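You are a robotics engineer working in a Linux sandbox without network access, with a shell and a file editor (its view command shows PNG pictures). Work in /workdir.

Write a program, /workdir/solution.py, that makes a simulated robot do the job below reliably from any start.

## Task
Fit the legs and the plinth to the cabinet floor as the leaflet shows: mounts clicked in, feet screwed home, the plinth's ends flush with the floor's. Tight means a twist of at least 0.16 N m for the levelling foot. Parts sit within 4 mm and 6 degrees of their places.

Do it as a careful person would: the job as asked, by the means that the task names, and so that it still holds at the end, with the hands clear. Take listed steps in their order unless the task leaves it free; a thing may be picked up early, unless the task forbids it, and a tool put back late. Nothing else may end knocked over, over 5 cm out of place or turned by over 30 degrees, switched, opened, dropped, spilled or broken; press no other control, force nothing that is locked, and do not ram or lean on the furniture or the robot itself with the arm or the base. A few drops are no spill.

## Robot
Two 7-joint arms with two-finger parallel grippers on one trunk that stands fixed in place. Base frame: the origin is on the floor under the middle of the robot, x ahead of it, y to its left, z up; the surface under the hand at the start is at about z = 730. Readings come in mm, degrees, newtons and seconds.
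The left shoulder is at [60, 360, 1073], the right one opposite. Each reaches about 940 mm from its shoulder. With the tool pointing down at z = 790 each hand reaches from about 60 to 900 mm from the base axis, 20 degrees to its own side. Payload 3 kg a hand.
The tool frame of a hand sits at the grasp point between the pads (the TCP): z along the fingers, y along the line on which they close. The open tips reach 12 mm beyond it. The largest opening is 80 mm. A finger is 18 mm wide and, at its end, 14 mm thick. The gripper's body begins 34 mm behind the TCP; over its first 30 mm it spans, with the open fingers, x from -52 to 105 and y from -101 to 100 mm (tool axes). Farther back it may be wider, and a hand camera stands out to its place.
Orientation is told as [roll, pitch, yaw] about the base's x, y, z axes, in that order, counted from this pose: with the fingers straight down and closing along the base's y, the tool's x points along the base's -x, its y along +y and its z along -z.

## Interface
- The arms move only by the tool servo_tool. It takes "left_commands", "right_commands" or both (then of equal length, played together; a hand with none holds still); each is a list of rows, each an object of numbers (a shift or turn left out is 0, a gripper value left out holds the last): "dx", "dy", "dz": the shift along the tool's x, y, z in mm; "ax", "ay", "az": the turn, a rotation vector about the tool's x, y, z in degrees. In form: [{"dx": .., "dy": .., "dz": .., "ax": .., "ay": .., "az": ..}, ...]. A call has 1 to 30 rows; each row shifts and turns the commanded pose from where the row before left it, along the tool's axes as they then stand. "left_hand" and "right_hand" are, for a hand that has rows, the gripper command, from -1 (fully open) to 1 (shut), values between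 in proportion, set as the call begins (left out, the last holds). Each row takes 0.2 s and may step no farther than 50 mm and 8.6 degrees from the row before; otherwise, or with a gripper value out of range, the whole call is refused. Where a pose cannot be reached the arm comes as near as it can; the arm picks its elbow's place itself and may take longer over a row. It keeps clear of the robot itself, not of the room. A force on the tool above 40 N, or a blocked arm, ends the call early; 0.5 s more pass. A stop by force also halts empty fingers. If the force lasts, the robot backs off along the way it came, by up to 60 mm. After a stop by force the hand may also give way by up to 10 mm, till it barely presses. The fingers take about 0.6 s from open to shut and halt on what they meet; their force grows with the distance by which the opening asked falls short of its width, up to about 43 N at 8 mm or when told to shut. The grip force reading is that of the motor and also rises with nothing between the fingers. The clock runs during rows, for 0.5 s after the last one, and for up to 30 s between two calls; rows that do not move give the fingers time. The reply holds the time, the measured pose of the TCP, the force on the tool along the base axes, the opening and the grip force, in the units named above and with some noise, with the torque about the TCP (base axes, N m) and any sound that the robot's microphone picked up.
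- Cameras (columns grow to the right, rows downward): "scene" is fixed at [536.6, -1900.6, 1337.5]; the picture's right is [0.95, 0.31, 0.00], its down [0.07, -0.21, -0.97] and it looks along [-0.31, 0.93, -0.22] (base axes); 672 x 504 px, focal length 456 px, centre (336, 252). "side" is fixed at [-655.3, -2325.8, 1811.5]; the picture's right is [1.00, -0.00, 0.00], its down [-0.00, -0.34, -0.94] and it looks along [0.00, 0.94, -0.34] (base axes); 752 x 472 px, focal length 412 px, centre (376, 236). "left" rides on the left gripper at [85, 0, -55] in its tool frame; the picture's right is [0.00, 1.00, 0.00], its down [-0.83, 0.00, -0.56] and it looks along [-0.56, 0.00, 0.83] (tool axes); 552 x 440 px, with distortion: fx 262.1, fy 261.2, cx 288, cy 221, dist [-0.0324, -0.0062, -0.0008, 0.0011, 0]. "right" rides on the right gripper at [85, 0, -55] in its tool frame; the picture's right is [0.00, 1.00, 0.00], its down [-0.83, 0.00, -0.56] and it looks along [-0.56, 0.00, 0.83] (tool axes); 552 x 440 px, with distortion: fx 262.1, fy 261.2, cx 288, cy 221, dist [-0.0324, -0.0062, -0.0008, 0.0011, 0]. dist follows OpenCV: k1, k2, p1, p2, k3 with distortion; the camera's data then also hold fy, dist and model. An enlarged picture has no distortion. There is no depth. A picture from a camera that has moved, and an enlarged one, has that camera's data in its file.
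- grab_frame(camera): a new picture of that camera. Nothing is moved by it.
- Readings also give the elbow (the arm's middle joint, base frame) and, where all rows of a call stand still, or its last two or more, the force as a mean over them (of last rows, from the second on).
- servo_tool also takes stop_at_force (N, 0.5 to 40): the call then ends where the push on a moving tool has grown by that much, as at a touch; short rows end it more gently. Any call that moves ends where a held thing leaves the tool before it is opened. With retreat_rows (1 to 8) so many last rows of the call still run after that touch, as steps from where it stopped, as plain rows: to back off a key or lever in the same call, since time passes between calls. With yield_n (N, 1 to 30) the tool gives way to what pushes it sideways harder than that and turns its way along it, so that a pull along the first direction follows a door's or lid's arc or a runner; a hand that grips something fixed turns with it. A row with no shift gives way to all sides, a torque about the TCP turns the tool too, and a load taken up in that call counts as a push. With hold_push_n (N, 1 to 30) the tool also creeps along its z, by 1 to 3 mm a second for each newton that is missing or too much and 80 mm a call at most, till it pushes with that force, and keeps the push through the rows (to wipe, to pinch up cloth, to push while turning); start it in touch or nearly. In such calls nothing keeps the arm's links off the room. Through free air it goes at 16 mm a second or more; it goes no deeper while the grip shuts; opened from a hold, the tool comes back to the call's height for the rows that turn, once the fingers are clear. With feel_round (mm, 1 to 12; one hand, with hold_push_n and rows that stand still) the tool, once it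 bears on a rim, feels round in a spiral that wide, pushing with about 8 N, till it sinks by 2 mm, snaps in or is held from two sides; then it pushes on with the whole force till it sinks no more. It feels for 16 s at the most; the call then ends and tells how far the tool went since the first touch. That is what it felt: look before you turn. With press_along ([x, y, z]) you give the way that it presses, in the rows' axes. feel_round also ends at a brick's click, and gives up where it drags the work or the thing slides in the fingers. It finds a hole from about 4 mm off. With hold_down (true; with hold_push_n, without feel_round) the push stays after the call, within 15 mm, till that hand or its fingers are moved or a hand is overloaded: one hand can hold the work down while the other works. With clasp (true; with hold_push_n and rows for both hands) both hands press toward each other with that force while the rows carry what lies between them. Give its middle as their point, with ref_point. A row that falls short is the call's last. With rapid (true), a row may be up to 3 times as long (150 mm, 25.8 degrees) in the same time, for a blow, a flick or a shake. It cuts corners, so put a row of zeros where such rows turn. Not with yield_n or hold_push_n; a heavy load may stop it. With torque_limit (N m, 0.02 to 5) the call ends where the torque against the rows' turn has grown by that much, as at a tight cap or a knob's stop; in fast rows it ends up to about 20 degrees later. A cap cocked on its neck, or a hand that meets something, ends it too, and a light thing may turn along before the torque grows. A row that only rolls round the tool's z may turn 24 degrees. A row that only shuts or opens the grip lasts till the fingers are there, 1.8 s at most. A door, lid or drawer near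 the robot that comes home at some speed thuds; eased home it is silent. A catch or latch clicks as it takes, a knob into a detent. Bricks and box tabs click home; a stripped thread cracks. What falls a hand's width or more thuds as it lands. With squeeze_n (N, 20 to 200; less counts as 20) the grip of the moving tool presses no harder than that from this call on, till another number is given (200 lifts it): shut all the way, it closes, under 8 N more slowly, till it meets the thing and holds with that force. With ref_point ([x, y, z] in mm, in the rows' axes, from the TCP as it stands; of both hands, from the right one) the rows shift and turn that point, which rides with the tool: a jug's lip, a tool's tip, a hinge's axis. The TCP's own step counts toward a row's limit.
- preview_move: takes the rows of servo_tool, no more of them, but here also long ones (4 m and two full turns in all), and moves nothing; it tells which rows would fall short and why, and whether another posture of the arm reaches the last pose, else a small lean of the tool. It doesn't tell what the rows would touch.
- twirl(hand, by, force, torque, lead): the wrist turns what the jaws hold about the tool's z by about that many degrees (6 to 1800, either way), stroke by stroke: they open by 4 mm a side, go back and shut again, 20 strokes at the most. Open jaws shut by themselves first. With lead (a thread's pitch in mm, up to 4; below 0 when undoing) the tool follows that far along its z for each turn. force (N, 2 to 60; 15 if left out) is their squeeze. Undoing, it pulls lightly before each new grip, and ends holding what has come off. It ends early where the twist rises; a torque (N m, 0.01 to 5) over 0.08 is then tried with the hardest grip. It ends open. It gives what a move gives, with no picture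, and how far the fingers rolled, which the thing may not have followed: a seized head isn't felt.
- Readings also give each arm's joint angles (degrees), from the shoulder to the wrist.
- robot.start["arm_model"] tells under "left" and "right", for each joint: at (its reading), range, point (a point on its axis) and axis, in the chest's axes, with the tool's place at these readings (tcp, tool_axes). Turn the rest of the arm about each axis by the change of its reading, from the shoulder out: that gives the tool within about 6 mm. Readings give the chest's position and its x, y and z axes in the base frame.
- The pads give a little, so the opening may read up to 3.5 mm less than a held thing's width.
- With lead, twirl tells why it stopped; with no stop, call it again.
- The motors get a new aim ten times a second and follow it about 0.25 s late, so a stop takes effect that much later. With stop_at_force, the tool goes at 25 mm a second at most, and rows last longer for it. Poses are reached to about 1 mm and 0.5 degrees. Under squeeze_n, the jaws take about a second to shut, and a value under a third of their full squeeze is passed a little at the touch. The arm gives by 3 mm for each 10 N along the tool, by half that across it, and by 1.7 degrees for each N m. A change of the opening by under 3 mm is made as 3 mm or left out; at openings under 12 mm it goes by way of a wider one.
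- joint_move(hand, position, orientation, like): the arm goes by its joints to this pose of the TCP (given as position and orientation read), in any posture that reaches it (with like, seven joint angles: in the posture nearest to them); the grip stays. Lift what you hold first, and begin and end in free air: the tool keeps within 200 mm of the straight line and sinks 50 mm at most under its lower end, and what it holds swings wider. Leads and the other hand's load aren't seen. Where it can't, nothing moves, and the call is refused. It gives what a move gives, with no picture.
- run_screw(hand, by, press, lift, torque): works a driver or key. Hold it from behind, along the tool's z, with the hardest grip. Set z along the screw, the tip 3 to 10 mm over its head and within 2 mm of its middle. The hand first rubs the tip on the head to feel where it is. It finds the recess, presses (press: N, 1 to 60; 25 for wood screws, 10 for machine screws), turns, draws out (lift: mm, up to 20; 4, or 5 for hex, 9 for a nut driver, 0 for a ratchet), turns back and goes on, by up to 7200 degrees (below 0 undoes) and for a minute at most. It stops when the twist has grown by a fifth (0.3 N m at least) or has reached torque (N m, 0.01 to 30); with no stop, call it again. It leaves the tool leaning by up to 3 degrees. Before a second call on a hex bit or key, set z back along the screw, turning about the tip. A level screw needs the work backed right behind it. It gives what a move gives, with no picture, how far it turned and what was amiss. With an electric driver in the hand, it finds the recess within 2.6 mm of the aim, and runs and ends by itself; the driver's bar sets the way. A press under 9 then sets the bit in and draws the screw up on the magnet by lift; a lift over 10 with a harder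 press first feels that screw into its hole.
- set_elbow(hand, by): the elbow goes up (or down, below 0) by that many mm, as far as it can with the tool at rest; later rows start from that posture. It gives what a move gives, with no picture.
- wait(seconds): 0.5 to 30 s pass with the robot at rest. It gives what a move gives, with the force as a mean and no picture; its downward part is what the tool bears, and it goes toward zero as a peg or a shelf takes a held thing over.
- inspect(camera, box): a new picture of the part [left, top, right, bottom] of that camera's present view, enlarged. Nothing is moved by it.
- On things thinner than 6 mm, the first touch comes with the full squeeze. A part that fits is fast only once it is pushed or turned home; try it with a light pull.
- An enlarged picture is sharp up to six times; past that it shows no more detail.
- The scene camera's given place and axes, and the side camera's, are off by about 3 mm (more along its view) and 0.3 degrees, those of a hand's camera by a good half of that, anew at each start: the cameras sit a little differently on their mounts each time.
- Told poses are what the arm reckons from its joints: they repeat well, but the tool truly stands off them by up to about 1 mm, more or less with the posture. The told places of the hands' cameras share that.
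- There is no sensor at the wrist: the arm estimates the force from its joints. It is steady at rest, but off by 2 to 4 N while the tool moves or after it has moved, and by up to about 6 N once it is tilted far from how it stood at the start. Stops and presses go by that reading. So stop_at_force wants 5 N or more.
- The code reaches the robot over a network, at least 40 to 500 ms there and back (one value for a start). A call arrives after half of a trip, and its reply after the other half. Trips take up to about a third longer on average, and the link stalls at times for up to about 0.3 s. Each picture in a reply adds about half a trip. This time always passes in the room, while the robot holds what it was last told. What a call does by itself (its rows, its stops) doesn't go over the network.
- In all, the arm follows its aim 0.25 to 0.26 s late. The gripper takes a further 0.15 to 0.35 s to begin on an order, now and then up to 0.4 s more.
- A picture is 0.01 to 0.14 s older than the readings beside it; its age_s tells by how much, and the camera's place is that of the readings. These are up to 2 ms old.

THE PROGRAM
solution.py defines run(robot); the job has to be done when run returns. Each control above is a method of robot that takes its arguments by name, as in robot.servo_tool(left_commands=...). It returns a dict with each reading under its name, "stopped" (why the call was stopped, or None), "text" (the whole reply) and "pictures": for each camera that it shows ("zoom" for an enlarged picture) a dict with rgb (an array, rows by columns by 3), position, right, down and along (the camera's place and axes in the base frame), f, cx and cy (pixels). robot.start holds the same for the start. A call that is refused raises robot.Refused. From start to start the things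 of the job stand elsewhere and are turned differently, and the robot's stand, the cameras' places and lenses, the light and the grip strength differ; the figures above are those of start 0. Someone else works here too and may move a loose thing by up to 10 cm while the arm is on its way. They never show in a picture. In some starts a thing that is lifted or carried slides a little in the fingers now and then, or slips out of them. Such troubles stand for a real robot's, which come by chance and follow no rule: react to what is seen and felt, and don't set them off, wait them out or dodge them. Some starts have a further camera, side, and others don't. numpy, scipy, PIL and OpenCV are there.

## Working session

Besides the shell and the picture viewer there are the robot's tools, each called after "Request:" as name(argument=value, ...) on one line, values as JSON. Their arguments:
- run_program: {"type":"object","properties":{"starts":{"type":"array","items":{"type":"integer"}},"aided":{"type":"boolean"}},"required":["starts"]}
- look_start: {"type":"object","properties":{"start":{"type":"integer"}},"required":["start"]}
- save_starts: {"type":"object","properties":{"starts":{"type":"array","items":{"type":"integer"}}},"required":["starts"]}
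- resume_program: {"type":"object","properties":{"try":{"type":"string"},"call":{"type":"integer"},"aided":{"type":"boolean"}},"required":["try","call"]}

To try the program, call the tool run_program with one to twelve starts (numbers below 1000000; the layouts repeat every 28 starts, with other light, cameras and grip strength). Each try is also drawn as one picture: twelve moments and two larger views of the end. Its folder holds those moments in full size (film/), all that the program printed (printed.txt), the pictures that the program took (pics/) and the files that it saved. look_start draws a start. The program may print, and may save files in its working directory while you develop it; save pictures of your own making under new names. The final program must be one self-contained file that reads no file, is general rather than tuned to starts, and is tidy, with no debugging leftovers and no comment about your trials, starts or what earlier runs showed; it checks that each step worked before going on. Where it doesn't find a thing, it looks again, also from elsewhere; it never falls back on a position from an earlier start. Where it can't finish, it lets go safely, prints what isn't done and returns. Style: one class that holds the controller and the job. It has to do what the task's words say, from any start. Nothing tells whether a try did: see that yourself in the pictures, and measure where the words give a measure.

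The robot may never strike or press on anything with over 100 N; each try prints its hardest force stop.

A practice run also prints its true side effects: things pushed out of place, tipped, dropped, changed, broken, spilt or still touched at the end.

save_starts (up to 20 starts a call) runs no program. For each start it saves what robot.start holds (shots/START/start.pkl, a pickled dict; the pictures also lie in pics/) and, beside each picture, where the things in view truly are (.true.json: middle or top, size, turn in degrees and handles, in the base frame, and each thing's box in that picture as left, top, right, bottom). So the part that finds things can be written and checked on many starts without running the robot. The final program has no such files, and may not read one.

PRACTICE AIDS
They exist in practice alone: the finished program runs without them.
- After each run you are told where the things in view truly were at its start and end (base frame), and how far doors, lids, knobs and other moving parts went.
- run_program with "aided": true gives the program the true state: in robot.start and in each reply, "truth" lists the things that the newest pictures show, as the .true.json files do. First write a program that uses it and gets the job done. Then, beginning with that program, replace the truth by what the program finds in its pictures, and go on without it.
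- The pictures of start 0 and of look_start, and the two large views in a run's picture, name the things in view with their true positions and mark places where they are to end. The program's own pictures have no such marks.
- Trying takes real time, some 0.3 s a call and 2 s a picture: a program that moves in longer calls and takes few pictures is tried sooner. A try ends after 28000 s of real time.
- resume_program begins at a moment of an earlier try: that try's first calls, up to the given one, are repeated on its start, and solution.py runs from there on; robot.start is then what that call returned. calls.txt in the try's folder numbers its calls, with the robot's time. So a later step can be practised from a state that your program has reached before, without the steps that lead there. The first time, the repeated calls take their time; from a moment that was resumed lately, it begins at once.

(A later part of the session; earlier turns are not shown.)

```bash
cd /workdir/dev; cat p1_geom.py p2_models.py
```

```text
"""Fits leg mounts, plinth clips, legs, levelling feet and the plinth to a cabinet floor.

Lengths are in mm and poses are 4x4 matrices in the robot's base frame.
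"""
from functools import lru_cache
from itertools import islice, product
from types import SimpleNamespace as Record

import cv2
import numpy as np
from scipy import ndimage
from scipy.spatial.transform import Rotation

X, Y, Z = np.eye(3)


# ---------------------------------------------------------------- poses

def turn(axis, degrees):
    return cv2.Rodrigues(np.radians(degrees) * np.asarray(axis, float))[0]


def pose(rotation=np.eye(3), position=(0, 0, 0)):
    out = np.eye(4)
    out[:3, :3], out[:3, 3] = rotation, position
    return out


def inverse(frame):
    return pose(frame[:3, :3].T, -frame[:3, :3].T @ frame[:3, 3])


def apply(frame, points):
    return np.asarray(points, float) @ frame[:3, :3].T + frame[:3, 3]


def shifted(frame, by):
    return pose(frame[:3, :3], frame[:3, 3] + by)


def turned(frame, rotation, about):
    """A pose turned, in the axes that it is given in, about one of its own points."""
    return pose(rotation @ frame[:3, :3], apply(frame, about) - rotation @ frame[:3, :3] @ about)


def unit(vector):
    return vector / np.maximum(np.linalg.norm(vector, axis=-1, keepdims=True), 1e-9)


def turn_between(first, second):
    """Rotation vector (degrees, base axes) from one pose's orientation to another's."""
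    return Rotation.from_matrix(second[:3, :3] @ first[:3, :3].T).as_rotvec(degrees=True)


def distance(first, second):
    return float(np.linalg.norm(first[:3, 3] - second[:3, 3]))


def angle(first, second):
    return float(np.degrees(np.arccos(np.clip(((first[:3, :3] * second[:3, :3]).sum() - 1) / 2, -1, 1))))


def lean(frame):
    """Degrees between a pose's z axis and straight up."""
    return float(np.degrees(np.arccos(np.clip(frame[2, 2], -1, 1))))


def heading(vector):
    return float(np.degrees(np.arctan2(vector[1], vector[0])))


def wrapped(degrees, period=360):
    return (degrees + period / 2) % period - period / 2


# ---------------------------------------------------------------- shapes

def circle(radius, x=0.0, y=0.0, sides=32):
    angles = np.arange(sides) * 2 * np.pi / sides
    return np.c_[x + radius * np.cos(angles), y + radius * np.sin(angles)]


def rectangle(x0, x1, y0, y1):
    return np.array([[x0, y0], [x1, y0], [x1, y1], [x0, y1]], float)


def square(side):
    return rectangle(-side / 2, side / 2, -side / 2, side / 2)


def rounded_square(side, radius):
    angles = np.radians(np.linspace(0, 90, 5))
    corner = side / 2 - radius + radius * np.c_[np.cos(angles), np.sin(angles)]
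    return np.vstack([corner @ turn(Z, 90 * k)[:2, :2].T for k in range(4)])


def prism(outline, bottom, top, holes=(), soft=False):
    """An upright convex prism with holes in its top. Soft edges only count as outlines."""
    along = unit(np.roll(outline, -1, 0) - outline)
    walls = np.c_[along[:, 1], -along[:, 0], np.zeros(len(outline))]
    lower, upper = (np.c_[outline, np.full(len(outline), z)] for z in (bottom, top))
    edges = []
    for i in range(len(outline)):
        j = (i + 1) % len(outline)
        edges.append((upper[i], upper[j], Z, walls[i], soft))
        edges.append((lower[i], lower[j], -Z, walls[i], True))
        edges.append((lower[j], upper[j], walls[i], walls[j], soft or len(outline) > 4))
    for hole in holes:
        rim = np.c_[hole, np.full(len(hole), top)]
        for a, b in zip(rim, np.roll(rim, -1, 0)):
            edges.append((a, b, Z, np.cross(Z, unit(b - a)), soft))
    offsets = np.r_[(walls * lower).sum(1), top, -bottom]
    return Record(corners=np.vstack([lower, upper]), normals=np.vstack([walls, Z, -Z]), offsets=offsets, edges=edges)


def rod(radius, x, bottom, top):
    """An upright cylinder of which only the sides count as edges."""
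    solid = prism(circle(radius, x, sides=16), bottom, top)
    solid.edges = solid.edges[2::3]
    return solid


def shape(*solids, spacing=2.0):
    """Solids joined to one body, with points along its edges for matching and over its skin for clearance."""
    rows, skin = [], []
    for solid in solids:
        for a, b, face, other, outline_only in solid.edges:
            count = max(1, int(np.linalg.norm(b - a) / spacing + 0.37))
            for share in (np.arange(count) + 0.5) / count:
                rows.append(np.r_[a + share * (b - a), unit(b - a), face, other, outline_only])
        skin.append(solid.corners)
    rows = np.array(rows)
    skin = np.vstack(skin + [rows[:, :3]])
    skin = skin[np.unique(np.round(skin / 4), axis=0, return_index=True)[1]]
    corners = np.vstack([solid.corners for solid in solids])
    return Record(solids=solids, points=rows[:, :3], tangents=rows[:, 3:6], faces=rows[:, 6:9], others=rows[:, 9:12],
                  outline_only=rows[:, 12] > 0, skin=skin, corners=corners,
                  middle=(corners.min(0) + corners.max(0)) / 2)


def hidden(solids, points, eye, grow=-0.1):
    """Which points lie behind or inside the solids, seen from the eye."""
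    out = np.zeros(len(points), bool)
    for solid in solids:
        outside = points @ solid.normals.T - (solid.offsets + grow)
        rate = (eye - points) @ solid.normals.T
        crossing = -outside / np.where(np.abs(rate) < 1e-9, 1e-9, rate)
        enters = np.where(rate < -1e-9, crossing, 0).max(1).clip(0)
        leaves = np.where(rate < -1e-9, 1, crossing).min(1).clip(None, 1)
        out |= enters < leaves
    return out


# ---------------------------------------------------------------- pictures

def make_view(picture):
    """A picture without distortion, its camera's pose (x right, y down, z along) and what stands in front of it."""
    axes = Rotation.from_matrix(np.c_[picture["right"], picture["down"], picture["along"]]).as_matrix()
    lens = np.array([[picture["f"], 0, picture["cx"] - 0.5], [0, picture.get("fy", picture["f"]), picture["cy"] - 0.5], Z])
    rgb = np.asarray(picture["rgb"])
    size = rgb.shape[1::-1]
    if np.any(picture.get("dist", 0)):
        maps = cv2.initUndistortRectifyMap(lens, np.array(picture["dist"], float), None, lens, size, cv2.CV_32FC1)
        rgb = cv2.remap(rgb, *maps, cv2.INTER_CUBIC, borderMode=cv2.BORDER_REPLICATE)
    return Record(rgb=rgb, pose=pose(axes, picture["position"]), lens=lens, size=np.array(size), blurred={}, blockers=[])


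def project(view, points):
    local = apply(inverse(view.pose), np.atleast_2d(points))
    return (local[:, :2] / np.maximum(local[:, 2:], 1.0)).clip(-3, 3) * np.diag(view.lens)[:2] + view.lens[:2, 2]


def in_picture(view, pixels, border=2):
    return ((pixels >= border) & (pixels <= view.size - 1 - border)).all(1)


def blocked(view, points):
    out = np.zeros(len(points), bool)
    for body, at in view.blockers:
        back = inverse(at)
        out |= hidden(body.solids, apply(back, points), apply(back, view.pose[:3, 3]), grow=0.6)
    return out


def log_image(view, step=1):
    if step not in view.blurred:
        view.blurred[step] = np.log(cv2.GaussianBlur(view.rgb.astype(np.float32), (0, 0), 0.8 * step) + 14)
    return view.blurred[step]


def sample(image, pixels):
    return cv2.remap(image, pixels.astype(np.float32), None, cv2.INTER_LINEAR, borderMode=cv2.BORDER_REPLICATE)


def edge_marks(image, faint):
    """An image's edges as the cosine and sine of twice their direction, so that crossing edges cancel."""
    gx, gy = cv2.Sobel(image, -1, 0, 1), cv2.Sobel(image, -1, 1, 0)
    xx, yy, xy = (cv2.GaussianBlur(cv2.transform(item, np.ones((1, 3))), (0, 0), 0.7) for item in (gx * gx, gy * gy, gx * gy))
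    return np.stack([yy - xx, -2 * xy]) / (cv2.dilate(xx + yy, np.ones((3, 3))) + faint)


def visible_edges(view, body, at):
    """The indices of the body's edge points that the picture should show."""
    eye = apply(inverse(at), view.pose[:3, 3])
    facing, other = (((eye - body.points) * normals).sum(1) > 0 for normals in (body.faces, body.others))
    index = np.flatnonzero(np.where(body.outline_only, facing ^ other, facing | other))
    index = index[in_picture(view, project(view, apply(at, body.points[index])), 3)]
    index = index[~hidden(body.solids, body.points[index], eye)]
    return index[~blocked(view, apply(at, body.points[index]))]


def slides(view, body, starts, spread):
    """The starts, shifted to where the picture matches their edges, best first. Spread: covariance of the shift."""
    shown = body.points[visible_edges(view, body, starts[0])]
    if len(shown) < 3:
        return starts
    centre = apply(starts[0], shown.mean(0))
    rates = (project(view, centre + np.eye(3)) - project(view, centre)).T
    step = int(np.clip(0.7 * np.linalg.norm(rates, 2) + 0.5, 1, 4))
    lateral = rates @ spread @ rates.T / step ** 2
    reach = int(min(3.5 * np.sqrt(lateral.diagonal().max()) + 1, 45))
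    offsets = np.mgrid[-reach:reach + 1, -reach:reach + 1][::-1].transpose(1, 2, 0)
    likely = np.exp(-0.01 * (offsets @ np.linalg.inv(lateral) * offsets).sum(2))
    marks = np.pad(edge_marks(log_image(view, step)[::step, ::step].copy(), 0.04), ((0, 0), (reach,) * 2, (reach,) * 2))
    windows = np.lib.stride_tricks.sliding_window_view(marks, likely.shape, (1, 2))
    ray, found = unit(centre - view.pose[:3, 3]), [(0, starts[0])]
    deeper = 1.5 * ray / np.sqrt(ray @ np.linalg.solve(spread, ray))
    for start in (shifted(start, k * deeper) for start in starts for k in ((0, 1, -1) if deeper @ ray > 3 else (0,))):
        index = visible_edges(view, body, start)[::2]
        points = apply(start, body.points[index])
        pixels = project(view, points)
        along = project(view, points + 0.1 * body.tangents[index] @ start[:3, :3].T) - pixels
        doubled = 2 * np.arctan2(along[:, 0], along[:, 1])
        columns, rows = np.int32(pixels / step).T
        merit = np.einsum("ij,ijkl->kl", np.float32([np.cos(doubled), np.sin(doubled)]), windows[:, rows, columns])
        merit = merit * likely / (len(index) + 20)
        peaks = (merit == ndimage.maximum_filter(merit, 5)) & (merit > 0.75 * merit.max())
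        found += [(value, shifted(start, spread @ rates.T @ np.linalg.solve(lateral, offset) / step))
                  for value, offset in zip(merit[peaks], offsets[peaks])]
    return [start for _, start in sorted(found, key=lambda each: -each[0])]


def match_edges(view, body, at, reach):
    """For the body's visible edge points: how far (mm, across the edge) the picture shows an edge, and how clearly."""
    index = visible_edges(view, body, at)
    if len(index) < 3:
        return None
    points, tangents = apply(at, body.points[index]), body.tangents[index] @ at[:3, :3].T
    across = unit(np.cross(points - view.pose[:3, 3], tangents))
    pixels = project(view, points)
    along = unit(project(view, points + 0.1 * tangents) - pixels)
    normal = along[:, ::-1] * [1, -1]
    scale = ((project(view, points + 0.1 * across) - pixels) * normal).sum(1) / 0.1
    normal, scale = normal * np.sign(scale)[:, None], np.abs(scale).clip(1e-3)
    span = max(reach * np.median(scale), 2.0)
    step = 1 if span < 12 else 2 if span < 26 else 4
    offsets = np.arange(-int(span / step) - 3, int(span / step) + 4) * step
    lines = pixels[:, None] + offsets[None, :, None] * normal[:, None]
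    profile = sum(sample(log_image(view, step), lines + k * step * along[:, None]) for k in (-1.5, 0, 1.5)) / 3
    slope = np.linalg.norm(profile[:, 2:] - profile[:, :-2], axis=2) / np.sqrt(3)
    before, here, after = slope[:, :-2], slope[:, 1:-1], slope[:, 2:]
    merit = (here >= before) * (here >= after) * here / (here + 0.12) * np.exp(-(offsets[2:-2] / span) ** 2)
    rows, best = np.arange(len(index)), merit.argmax(1)
    before, here, after = before[rows, best], here[rows, best], after[rows, best]
    peak = offsets[2:-2][best] + step * (0.5 * (after - before) / np.maximum(2 * here - before - after, 1e-6)).clip(-1, 1)
    return Record(index=index, points=points, across=across, miss=peak / scale, grain=1 / np.median(scale),
                  clarity=here ** 2 / (here ** 2 + 0.045 ** 2) * (merit[rows, best] > 0))


def edge_terms(found, about, reach):
    """Rows, residuals and robust weights of the least squares problem for a small turn about a point and a shift."""
    rows = np.c_[np.cross(found.points - about, found.across) * np.pi / 180, found.across]
    spread = max(reach / 3, 0.6 * found.grain)
    weight = found.clarity / (1 + (found.miss / spread) ** 2) ** 2 / max(spread, 0.3) ** 2
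    return rows, found.miss, weight


def fit_pose(views, body, start, slack, reaches=(4, 3, 2, 2, 1.2, 0.8, 0.6), axes=np.eye(3)):
    """Moves a body till its edges lie on the pictures'. Slack: expected error of the start about and along the axes."""
    at, about = start, apply(start, body.middle)
    both = np.kron(np.eye(2), axes)
    prior = both @ np.diag(1 / np.square(slack)) @ both.T
    for reach in reaches:
        centre = apply(at, body.middle)
        matrix, vector = prior.copy(), -prior @ np.r_[turn_between(start, at), centre - about]
        for view in views:
            found = match_edges(view, body, at, reach)
            if found:
                rows, miss, weight = edge_terms(found, centre, reach)
                matrix += (rows.T * weight) @ rows
                vector += (rows.T * weight) @ miss
        step = np.linalg.solve(matrix, vector)
        rotation = Rotation.from_rotvec(step[:3], degrees=True).as_matrix() @ at[:3, :3]
        at = pose(rotation, centre + step[3:] - rotation @ body.middle)
    return at


def edge_score(views, body, at, within=0.6):
    """The share of the body's visible edges that the pictures confirm."""
    marks = []
    for view in views:
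        found = match_edges(view, body, at, 1.5 * within)
        if found:
            marks.append(found.clarity * np.exp(-(found.miss / max(within, found.grain)) ** 2))
    marks = np.concatenate(marks or [[]])
    return float(marks.sum() / max(len(marks), 25))


# ---------------------------------------------------------------- the things and the hand

TABLE = 730.0
FLOOR_TOP = TABLE + 26
SEATS = [(55, -112), (55, 112), (-40, -112), (-40, 112)]
FRONT = (2, 3)
NEEDED = {"mount": 4, "clip": 2, "leg": 4, "foot": 4}
PLATE, LEG_LENGTH, CHANNEL = 3.0, 77.5, 37.2

SHAPES = {
    "mount": shape(prism(rounded_square(51.9, 5.7), 0.1, 2.9, soft=True), prism(square(30.15), 3, 24, [square(22.7)]),
                   *(prism(circle(3.9, x, sides=12), -10.6, 0, soft=True) for x in (-16, 16))),
    "clip": shape(prism(square(37.4), 0, 18, [square(31)]), prism(rectangle(18, 30, -6, 6), 0, 17.95, soft=True),
                  prism(rectangle(29.2, 31.6, -15.85, 15.85), 0, 33.6, soft=True),
                  prism(rectangle(42.9, 45.4, -15.85, 15.85), 0, 17.6, soft=True),
                  prism(rectangle(31, 43.5, -15.8, 15.8), 0, 3.1, soft=True)),
    "leg": shape(prism(rounded_square(22.1, 1.0), 0, 20.8, soft=True),
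                 prism(circle(14.55), 20.8, LEG_LENGTH, [circle(10.28)]), spacing=1.4),
    "foot": shape(prism(circle(22.9, sides=48), 0, 15.7), prism(circle(8.8, sides=16), -13, 0, soft=True)),
    "floor": shape(prism(rectangle(-90, 90, -150, 150), -8, 0,
                         [circle(4.25, x, y + dy, 24) for x, y in SEATS for dy in (-16, 16)], soft=True), spacing=4),
    "plinth": shape(prism(rectangle(-5, 5, -150, 150), 0, 85), spacing=4),
    "mount board": shape(prism(rectangle(-80, 80, -85, 85), 0, 18), spacing=5),
    "leg board": shape(prism(rectangle(-130, 130, -75, 75), 0, 20), spacing=5),
    "leaflet": shape(prism(rectangle(0, 340, -210, 210), -1, 0, soft=True), spacing=6),
}
JIG = shape(prism(rectangle(-104, 104, -164, 164), -26, -5), spacing=50)
PEGS = shape(rod(3.9, -16, -9.5, -3), rod(3.9, 16, -9.5, -3), spacing=0.4)
STAND = shape(prism(rectangle(-26, 26, -102, 102), -6, 16), spacing=50)

# The share of a thing's edges that a close picture has to confirm for it to count as seen, and as seen for sure.
SEEN = {"mount": 0.5, "clip": 0.55, "leg": 0.5, "foot": 0.4, "floor": 0.6, "plinth": 0.5}
SURE = {"mount": 0.7, "clip": 0.75, "leg": 0.65, "foot": 0.6, "floor": 0.8, "plinth": 0.7}

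# How each thing may lie: its turn from upright, the yaw after which it looks the same, the steps to try and a weight.
RESTS = {
    "mount": [(turn(X, 0), 90, 10, 1), (turn(X, 27), 360, 15, 0.95), (turn(X, 118), 360, 15, 0.85),
              (turn(Y, 118), 360, 15, 0.85), (turn(X, 180), 90, 15, 0.85)],
    "clip": [(turn(X, 0), 360, 10, 1), (turn(X, 90), 360, 15, 0.85), (turn(X, -90), 360, 15, 0.85),
             (turn(Y, 90), 360, 15, 0.85), (turn(Y, -90), 360, 15, 0.85), (turn(Y, 131), 360, 15, 0.85),
             (turn(Y, -162), 360, 15, 0.85)],
    "leg": [(turn(X, 0), 90, 90, 1), (turn(X, 90), 360, 10, 0.95), (turn(X, 180), 90, 30, 0.85)],
    "foot": [(turn(X, 0), 360, 360, 1), (turn(X, 39), 360, 20, 0.95), (turn(X, 90), 360, 15, 0.85),
             (turn(X, 180), 360, 360, 0.85)],
    "floor": [(turn(X, 0), 360, 2, 1)],
    "plinth": [(turn(X, 0), 180, 1, 1)],
    "mount board": [(turn(X, 0), 180, 2, 1)],
    "leg board": [(turn(X, 0), 180, 2, 1)],
    "leaflet": [(turn(Z, -25) @ turn(Y, -57), 50, 1, 1)],
}

DOWN = np.diag([-1.0, 1.0, -1.0])
CAMERA = pose(np.c_[Y, [-0.8269, 0, -0.5624], [-0.5624, 0, 0.8269]], [85, 0, -55])
HANDS = ("left", "right")
ROW_KEYS = ("dx", "dy", "dz", "ax", "ay", "az")
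SIDE = {"left": 1, "right": -1}
OTHER = {"left": "right", "right": "left"}


def finger_boxes(gap):
    """The fingers in the tool's frame, as rows of x0, x1, y0, y1, z0, z1."""
    half = gap / 2
    boxes = np.array([[-9, 9, half, half + 14, -6, 12], [-10, 10, half + 7, half + 21, -16, -6],
                      [-11, 11, half + 11, half + 27, -34, -16]])
    return np.vstack([boxes, boxes[:, [0, 1, 3, 2, 4, 5]] * [1, 1, -1, -1, 1, 1]])


PALM_BOXES = np.array([[-19, 19, -103, 103, -70, -34], [-28, 28, -103, 103, -150, -70], [-54, -19, -18, 18, -84, -45],
                       [72, 110, -15, 15, -85, -47], [19, 80, -8, 8, -100, -70]], float)


def box_body(boxes):
    return Record(solids=[prism(rectangle(*box[:4]), *box[4:]) for box in boxes])


def tool_pose(position, yaw=0.0, tilt=(0, 0, 0)):
    """The tool pointing down, turned by yaw and then leant by a level rotation vector."""
    return pose(turn(tilt, 1) @ turn(Z, yaw) @ DOWN, position)


def yaw_and_tilt(tool):
    x, y, z = tool[:3, 2]
    tilt = unit(np.array([y, -x, 0])) * np.degrees(np.arctan2(np.hypot(x, y), -z))
    return heading(turn(tilt, -1) @ -tool[:3, 0]), tilt


def viewpoint(target, away, slope, bearing, facing_back=False):
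    """The tool pose whose camera looks at a point from that far, down that slope and along that bearing."""
    pitch = 55.8 - slope if not facing_back else 124.2 - slope
    tool = tool_pose((0, 0, 0), bearing + 180 * facing_back, -pitch * turn(Z, bearing) @ Y)
    camera = tool @ CAMERA
    return shifted(tool, target - away * camera[:3, 2] - camera[:3, 3])
```

```bash
cd /workdir/dev; cat p3_find.py p4_plan.py
```

```text
# ---------------------------------------------------------------- finding things

CELL, LAYER = 2.0, 4.0
GRID_X, GRID_Y = np.arange(-60, 1360, CELL), np.arange(-1040, 1040, CELL)


def cells(points):
    """Row and column of the grid under each point."""
    index = np.round((np.atleast_2d(points)[:, :2] - [GRID_X[0], GRID_Y[0]]) / CELL).astype(int)
    return tuple(index.clip(0, [len(GRID_X) - 1, len(GRID_Y) - 1]).T)


def zone(centre, x0, x1, y0, y1):
    """The cells of the grid, short of its borders, within a rectangle that is counted from a centre."""
    x, y = GRID_X[:, None] - centre[0], GRID_Y - centre[1]
    return (x > x0) & (x < x1) & (y > y0) & (y < y1) & (np.abs(GRID_X[:, None] - 650) < 470) & (np.abs(GRID_Y) < 780)


def footprint(corners, grow=0):
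    """The cells of the grid under a convex body."""
    out = np.zeros((len(GRID_X), len(GRID_Y)), np.uint8)
    outline = cv2.convexHull(np.int32(np.c_[cells(corners)[::-1]]))
    cv2.fillConvexPoly(out, outline, 1)
    cv2.polylines(out, [outline], True, 1, 1 + grow)
    return out > 0


def placed(things):
    return [(SHAPES[thing.kind], thing.pose) for thing in things]


def corners(thing):
    return apply(thing.pose, SHAPES[thing.kind].corners)


def middle(thing):
    return apply(thing.pose, SHAPES[thing.kind].middle)


def apart(first, second):
    """The level distance between two points."""
    return float(np.hypot(first[0] - second[0], first[1] - second[1]))


def resting(kind, rotation, spot, level):
    """The pose of a thing that lies turned like this with its middle over a spot."""
    body = SHAPES[kind]
    return pose(rotation, np.r_[spot[:2] - (rotation @ body.middle)[:2], level - (body.corners @ rotation[2]).min()])


def uprighted(kind, at):
    """A pose that leans only by the error of its fit, set straight."""
    if lean(at) > 5:
        return at
    rotation, centre = turn(Z, heading(at[:3, 0])), SHAPES[kind].middle
    return pose(rotation, apply(at, centre) - rotation @ centre)


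def clear_pixels(view, bodies):
    """How much each pixel counts: nothing where the hand or these bodies are, little where it looks aslant."""
    covered = np.zeros(view.rgb.shape[:2], np.uint8)
    for body, at in view.blockers + bodies:
        for solid in body.solids:
            cv2.fillConvexPoly(covered, cv2.convexHull(np.int32(project(view, apply(at, solid.corners)))), 1)
    clear = cv2.erode(1 - covered, np.ones((7, 7), np.uint8), borderValue=0)
    pixels = np.dstack([*np.meshgrid(*map(np.arange, view.size)), np.ones(clear.shape)])
    steepness = -unit(pixels @ np.linalg.inv(view.lens).T) @ view.pose[2, :3]
    return np.float32(clear * np.clip((steepness - 0.55) / 0.3, 0, 1))


def laid_flat(view, image, box, height):
    """An image drawn onto a level plane, over a box (two slices) of the grid."""
    xs, ys = GRID_X[box[0]], GRID_Y[box[1]]
    plane = np.c_[CELL * Y, CELL * X, [xs[0], ys[0], height] - view.pose[:3, 3]]
    return cv2.warpPerspective(image, view.lens @ view.pose[:3, :3].T @ plane, (len(ys), len(xs)),
                               flags=cv2.INTER_LINEAR | cv2.WARP_INVERSE_MAP)


def edge_layers(views, covers):
    """A function that gives, for each level plane above the table, the edges on which the views agree there."""
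    images = [(view, np.log(view.rgb.astype(np.float32) + 14), clear_pixels(view, covers)) for view in views]

    @lru_cache(maxsize=None)
    def layer(index):
        total = np.zeros((3, len(GRID_X), len(GRID_Y)), np.float32)
        for view, image, clear in images:
            (top, bottom), (left, right) = cells(view.pose[:3, 3] + [[-640], [640]])
            box = np.s_[top:bottom + 1, left:right + 1]
            flat, weight = (laid_flat(view, item, box, TABLE + index * LAYER) for item in (image, clear))
            total[(slice(None), *box)] += *edge_marks(flat, 0.15) * weight, weight
        return total[:2] / (total[2] + 0.2)

    return layer


def match_from_above(layer, kind, at, box):
    """How well a thing's edges, as seen from above, are there when it is shifted to each cell of a box."""
    body, up = SHAPES[kind], at[2, :3]
    facing, other = (normals @ up > 0.03 for normals in (body.faces, body.others))
    index = np.flatnonzero(np.where(body.outline_only, facing ^ other, facing | other)
                           & (np.abs(body.tangents @ up) < 0.86) & (apply(at, body.points)[:, 2] < TABLE + 120))
    index = index[~hidden(body.solids, body.points[index], 1e5 * up)][::2]
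    points, tangents = apply(at, body.points[index]), body.tangents[index] @ at[:3, :3].T
    doubled = 2 * np.arctan2(tangents[:, 1], tangents[:, 0])
    marks = np.c_[np.cos(doubled), np.sin(doubled)]
    marks -= marks.mean(0) * (1 if kind in NEEDED else 0.5)
    marks = np.float32(marks / np.sqrt(len(marks) * np.square(marks).sum()))
    rows, columns = box
    total = np.zeros((rows.stop - rows.start, columns.stop - columns.start), np.float32)
    for (i, j, k), mark in zip(np.round((points - TABLE * Z) / [CELL, CELL, LAYER]).astype(int), marks):
        window = layer(k)[:, rows.start + i:rows.stop + i, columns.start + j:columns.stop + j]
        total += mark[0] * window[0] + mark[1] * window[1]
    return total


def candidates(layer, kind, area, level, count, rests=None):
    """The best few places and poses for a kind of thing that rests on a level within an area of the grid."""
    box = ndimage.find_objects(area.astype(int))[0]
    best, chosen, poses = np.zeros(area[box].shape, np.float32), np.zeros(area[box].shape, int), []
    for rotation, period, step, weight in RESTS[kind][:rests]:
        for yaw in np.arange(0, period, step):
            poses.append(resting(kind, turn(Z, yaw) @ rotation, np.zeros(2), level))
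            score = weight * match_from_above(layer, kind, poses[-1], box) * area[box]
            chosen[score > best] = len(poses) - 1
            best = np.maximum(best, score)
    peaks = np.argwhere((best == ndimage.maximum_filter(best, 25)) & (best > 0.1))
    things = [Record(kind=kind, score=best[i, j], pegs_known=False, moves=0,
                     pose=shifted(poses[chosen[i, j]], [GRID_X[box[0]][i], GRID_Y[box[1]][j], 0])) for i, j in peaks]
    return sorted(things, key=lambda thing: -thing.score)[:count]


def find_fixture(layer, views, kind, area, level):
    """The one thing of a large kind within an area, or None."""
    things = candidates(layer, kind, area, level, 4)
    slack, reaches = [0.01, 0.01, 1, 2, 2, 0.3], (4, 3, 3)
    if kind == "plinth":
        things = [Record(kind=kind, score=thing.score, pose=thing.pose @ pose(position=across * X))
                  for thing in things[:2] for across in range(-12, 13, 3)]
    if kind == "leaflet":
        slack, reaches = [1, 6, 3, 15, 25, 2], (24, 16, 12, 8, 6, 4, 3)
    for thing in things:
        thing.pose = fit_pose(views, SHAPES[kind], thing.pose, slack, reaches)
        thing.score *= edge_score(views, SHAPES[kind], thing.pose)
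    return max((thing for thing in things if thing.score > 0.08), key=lambda thing: thing.score, default=None)


def find_parts(views, wanted, grounds, covers, doubts):
    """So many loose parts of each kind. Grounds: area, level and how many ways to lie. Doubts: false finds so far."""
    layer, things = edge_layers(views, covers), []
    found = [thing for kind in wanted if wanted[kind] for area, level, rests in grounds
             for thing in candidates(layer, kind, area, level, 12, rests)]
    for thing in found:
        thing.score *= 0.8 ** sum(kind == thing.kind and apart(spot, middle(thing)) < 15 for kind, spot in doubts)
    for thing in sorted(found, key=lambda thing: -thing.score):
        if len(things) < sum(wanted.values()) + 8 and all(apart(middle(thing), middle(other)) > 34 for other in things):
            things.append(thing)
    for thing in things:
        at = fit_pose(views, SHAPES[thing.kind], thing.pose, [1, 1, 8, 3, 3, 1], (5, 4, 3, 3))
        thing.pose = uprighted(thing.kind, at)
        thing.score *= np.sqrt(edge_score(views, SHAPES[thing.kind], at))
    things.sort(key=lambda thing: -thing.score)
    return [thing for kind, count in wanted.items()
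            for thing in [thing for thing in things if thing.kind == kind and thing.score > 0.11][:count]]


def best_fit(views, kind, starts, slack, axes=np.eye(3), enough=0.85, tries=8):
    """The best pose, and its score, that the fits give from where these starts match the last of the pictures."""
    body, best = SHAPES[kind], (starts[0], 0.0)
    for start in slides(views[-1], body, starts, axes * np.square(slack[3:]) @ axes.T)[:tries]:
        at = fit_pose(views, body, start, slack, (3, 2, 2, 1.2, 1.2, 0.8, 0.6), axes)
        best = max(best, (at, edge_score(views, body, at)), key=lambda fit: fit[1])
        if best[1] > enough:
            break
    return best

# ---------------------------------------------------------------- room for the hand

MARGINS = {14: 0.0, 8: 0.5, 4: 1.5, 2: 4.0}

# Where a part may be gripped: a point, the closing line (None: any across its axis), the width and a cost.
GRIPS = {
    "mount": [((0, 0, z), turn(Z, skew) @ axis, width, cost) for axis in (X, Y)
              for z, skew, width, cost in ((14.5, 0, 30, 0), (1.5, 0, 52, 5), (14.5, 15, 37, 6), (14.5, -15, 37, 6))],
    "clip": [((0, 0, 9), Y, 37.4, 0), ((13.4, 0, 9), X, 64, 5)],
    "leg": [((0, 0, 66), None, 29, 0), ((0, 0, 48), None, 29, 0.7), ((0, 0, 32), None, 29, 1.5)],
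    "foot": [((0, 0, 8), None, 46, 0), ((0, 0, -9), None, 17.6, 5)],
    "plinth": [((0, y, 69), X, 10, abs(y) / 20) for y in range(-120, 121, 20)],
}

# The leans at which a part may be let go on the table; from most of them it tips over into a more upright rest.
LEANS = {"mount": (0, 27, 45, 60, 105, 118), "clip": (0, 25, 45, 90), "leg": (0, 90), "foot": (0, 39, 55, 90, 100)}


def box_points(boxes, spacing):
    clouds = []
    for box in boxes:
        steps = [np.linspace(low, high, int((high - low) / spacing) + 2) for low, high in box.reshape(3, 2)]
        grid = np.stack(np.meshgrid(*steps), -1).reshape(-1, 3)
        clouds.append(grid[((grid == box[::2]) | (grid == box[1::2])).any(1)])
    return np.vstack(clouds)


@lru_cache(maxsize=None)
def finger_points(gap):
    return box_points(finger_boxes(gap), 4)


PALM = np.vstack([box_points(PALM_BOXES, 8)] + [np.c_[circle(46), np.full(32, z)] for z in range(-200, -105, 10)])
BOWL = np.array([turn(Z, yaw) @ turn(Y, dip) @ X for dip in range(0, 91, 10) for yaw in range(0, 360, 10 + dip // 3)])


def wrist_centre(tool, shoulder):
    """Where the forearm ends: beside the tool's axis, on the side of the shoulder."""
    hub = tool[:3, 3] - 207 * tool[:3, 2]
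    return hub + 88 * unit(shoulder - hub - (shoulder - hub) @ tool[:3, 2] * tool[:3, 2])


def arm_points(tool, shoulder):
    """Points on the hand behind the fingers, on the wrist and under the end of the forearm."""
    wrist = wrist_centre(tool, shoulder)
    inward = unit(unit(shoulder - wrist) + 0.15 * Z)
    across = unit(np.cross(tool[:3, 2], inward))
    centres = wrist + np.array([-45 * across, 0 * across, 45 * across, 60 * inward, 120 * inward])
    return np.vstack([apply(tool, PALM), (centres[:, None] + 56 * BOWL).reshape(-1, 3)])


def height_maps(centre, bodies):
    """The height of all that stands on the table, and the same grown sideways by each margin.

    Beyond the workplace round the centre, the room counts as taken.
    """
    heights = np.where(np.abs(GRID_Y - centre[1]) > 600, TABLE + 240, TABLE) + 700 * (GRID_X[:, None] > centre[0] + 400)
    heights = heights.astype(np.float32)
    for body, at in bodies:
        for solid in body.solids:
            points = apply(at, solid.corners)
            rows, columns = cells(points)
            box = np.s_[rows.min():rows.max() + 1, columns.min():columns.max() + 1]
            top = np.full(heights[box].shape, points[:, 2].max())
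            for normal, offset in zip(solid.normals @ at[:3, :3].T, solid.offsets):
                if normal[2] > 0.2:
                    rest = offset + normal @ at[:3, 3] - normal[0] * GRID_X[box[0], None] - normal[1] * GRID_Y[box[1]]
                    top = np.minimum(top, rest / normal[2])
            heights[box] = np.maximum(heights[box], top * footprint(points)[box])
    discs = {margin: cv2.getStructuringElement(cv2.MORPH_ELLIPSE, (margin + 1, margin + 1)) for margin in MARGINS}
    return {0: heights, **{margin: cv2.dilate(heights, disc) for margin, disc in discs.items()}}


def crowding(room, points):
    """The cost of the margin that these points keep from everything; endless if they keep none."""
    under = cells(points)
    return next((cost for margin, cost in MARGINS.items() if (points[:, 2] > room[margin][under] + 1).all()), np.inf)


def closing_lines(thing, axis):
    """The directions, either way round, in which the fingers may close on a part."""
    rotation = thing.pose[:3, :3]
    if axis is not None:
        lines = [rotation @ axis, -rotation @ axis]
    else:
        level = unit(np.cross(rotation[:, 2], Z)) if 1 < lean(thing.pose) < 179 else rotation[:, 0]
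        lines = [turn(rotation[:, 2], degrees) @ level for degrees in range(0, 360, 15)]
    return [line for line in lines if abs(line[2]) < 0.55]


def grasps(thing, most_slant):
    """The ways to grip a part with the tool at most that far off its axis. Back: the way out."""
    up = thing.pose[:3, 2]
    for point, axis, width, cost in GRIPS[thing.kind]:
        for closing in closing_lines(thing, axis):
            back = unit(Z - closing[2] * closing)
            coaxial = np.degrees(np.arctan2(np.cross(back, up) @ closing, back @ up))
            for pitch in wrapped(coaxial, 7.5) + np.arange(-60, 61, 7.5):
                along = turn(closing, pitch) @ -back
                slant = np.degrees(np.arccos(np.clip(-along @ up, -1, 1)))
                if slant <= most_slant:
                    tool = pose(np.c_[np.cross(closing, along), closing, along], apply(thing.pose, point))
                    yield Record(tool=tool, back=back, width=width, cost=cost + 0.03 * slant + 4 * abs(closing[2]))


def grips_cleanly(thing, tool, grasp):
    """Whether the hand comes down round a part, and closes, without touching it anywhere but at the grip."""
    points = np.vstack([finger_points(grasp.width + 2), finger_points(min(grasp.width + 14, 80)), PALM[PALM[:, 2] > -60]])
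    local = inverse(thing.pose)
    points = apply(local @ tool, points[np.linalg.norm(points, axis=1) < 90])
    return not hidden(SHAPES[thing.kind].solids, points, 1e5 * local[:3, :3] @ grasp.back, grow=0.8).any()


def straightenings(thing):
    """The turns in which a part may be let go on the table: ever less upright ones, and at last the present one."""
    rotation, now = thing.pose[:3, :3], lean(thing.pose)
    axes = [unit(np.cross(rotation[:, 2], Z))] if 5 < now < 172 else [rotation[:, 0], rotation[:, 1]]
    return [[turn(axis, now - then) @ rotation for axis in axes] for then in LEANS[thing.kind] if then < now - 20] + [[rotation]]
```

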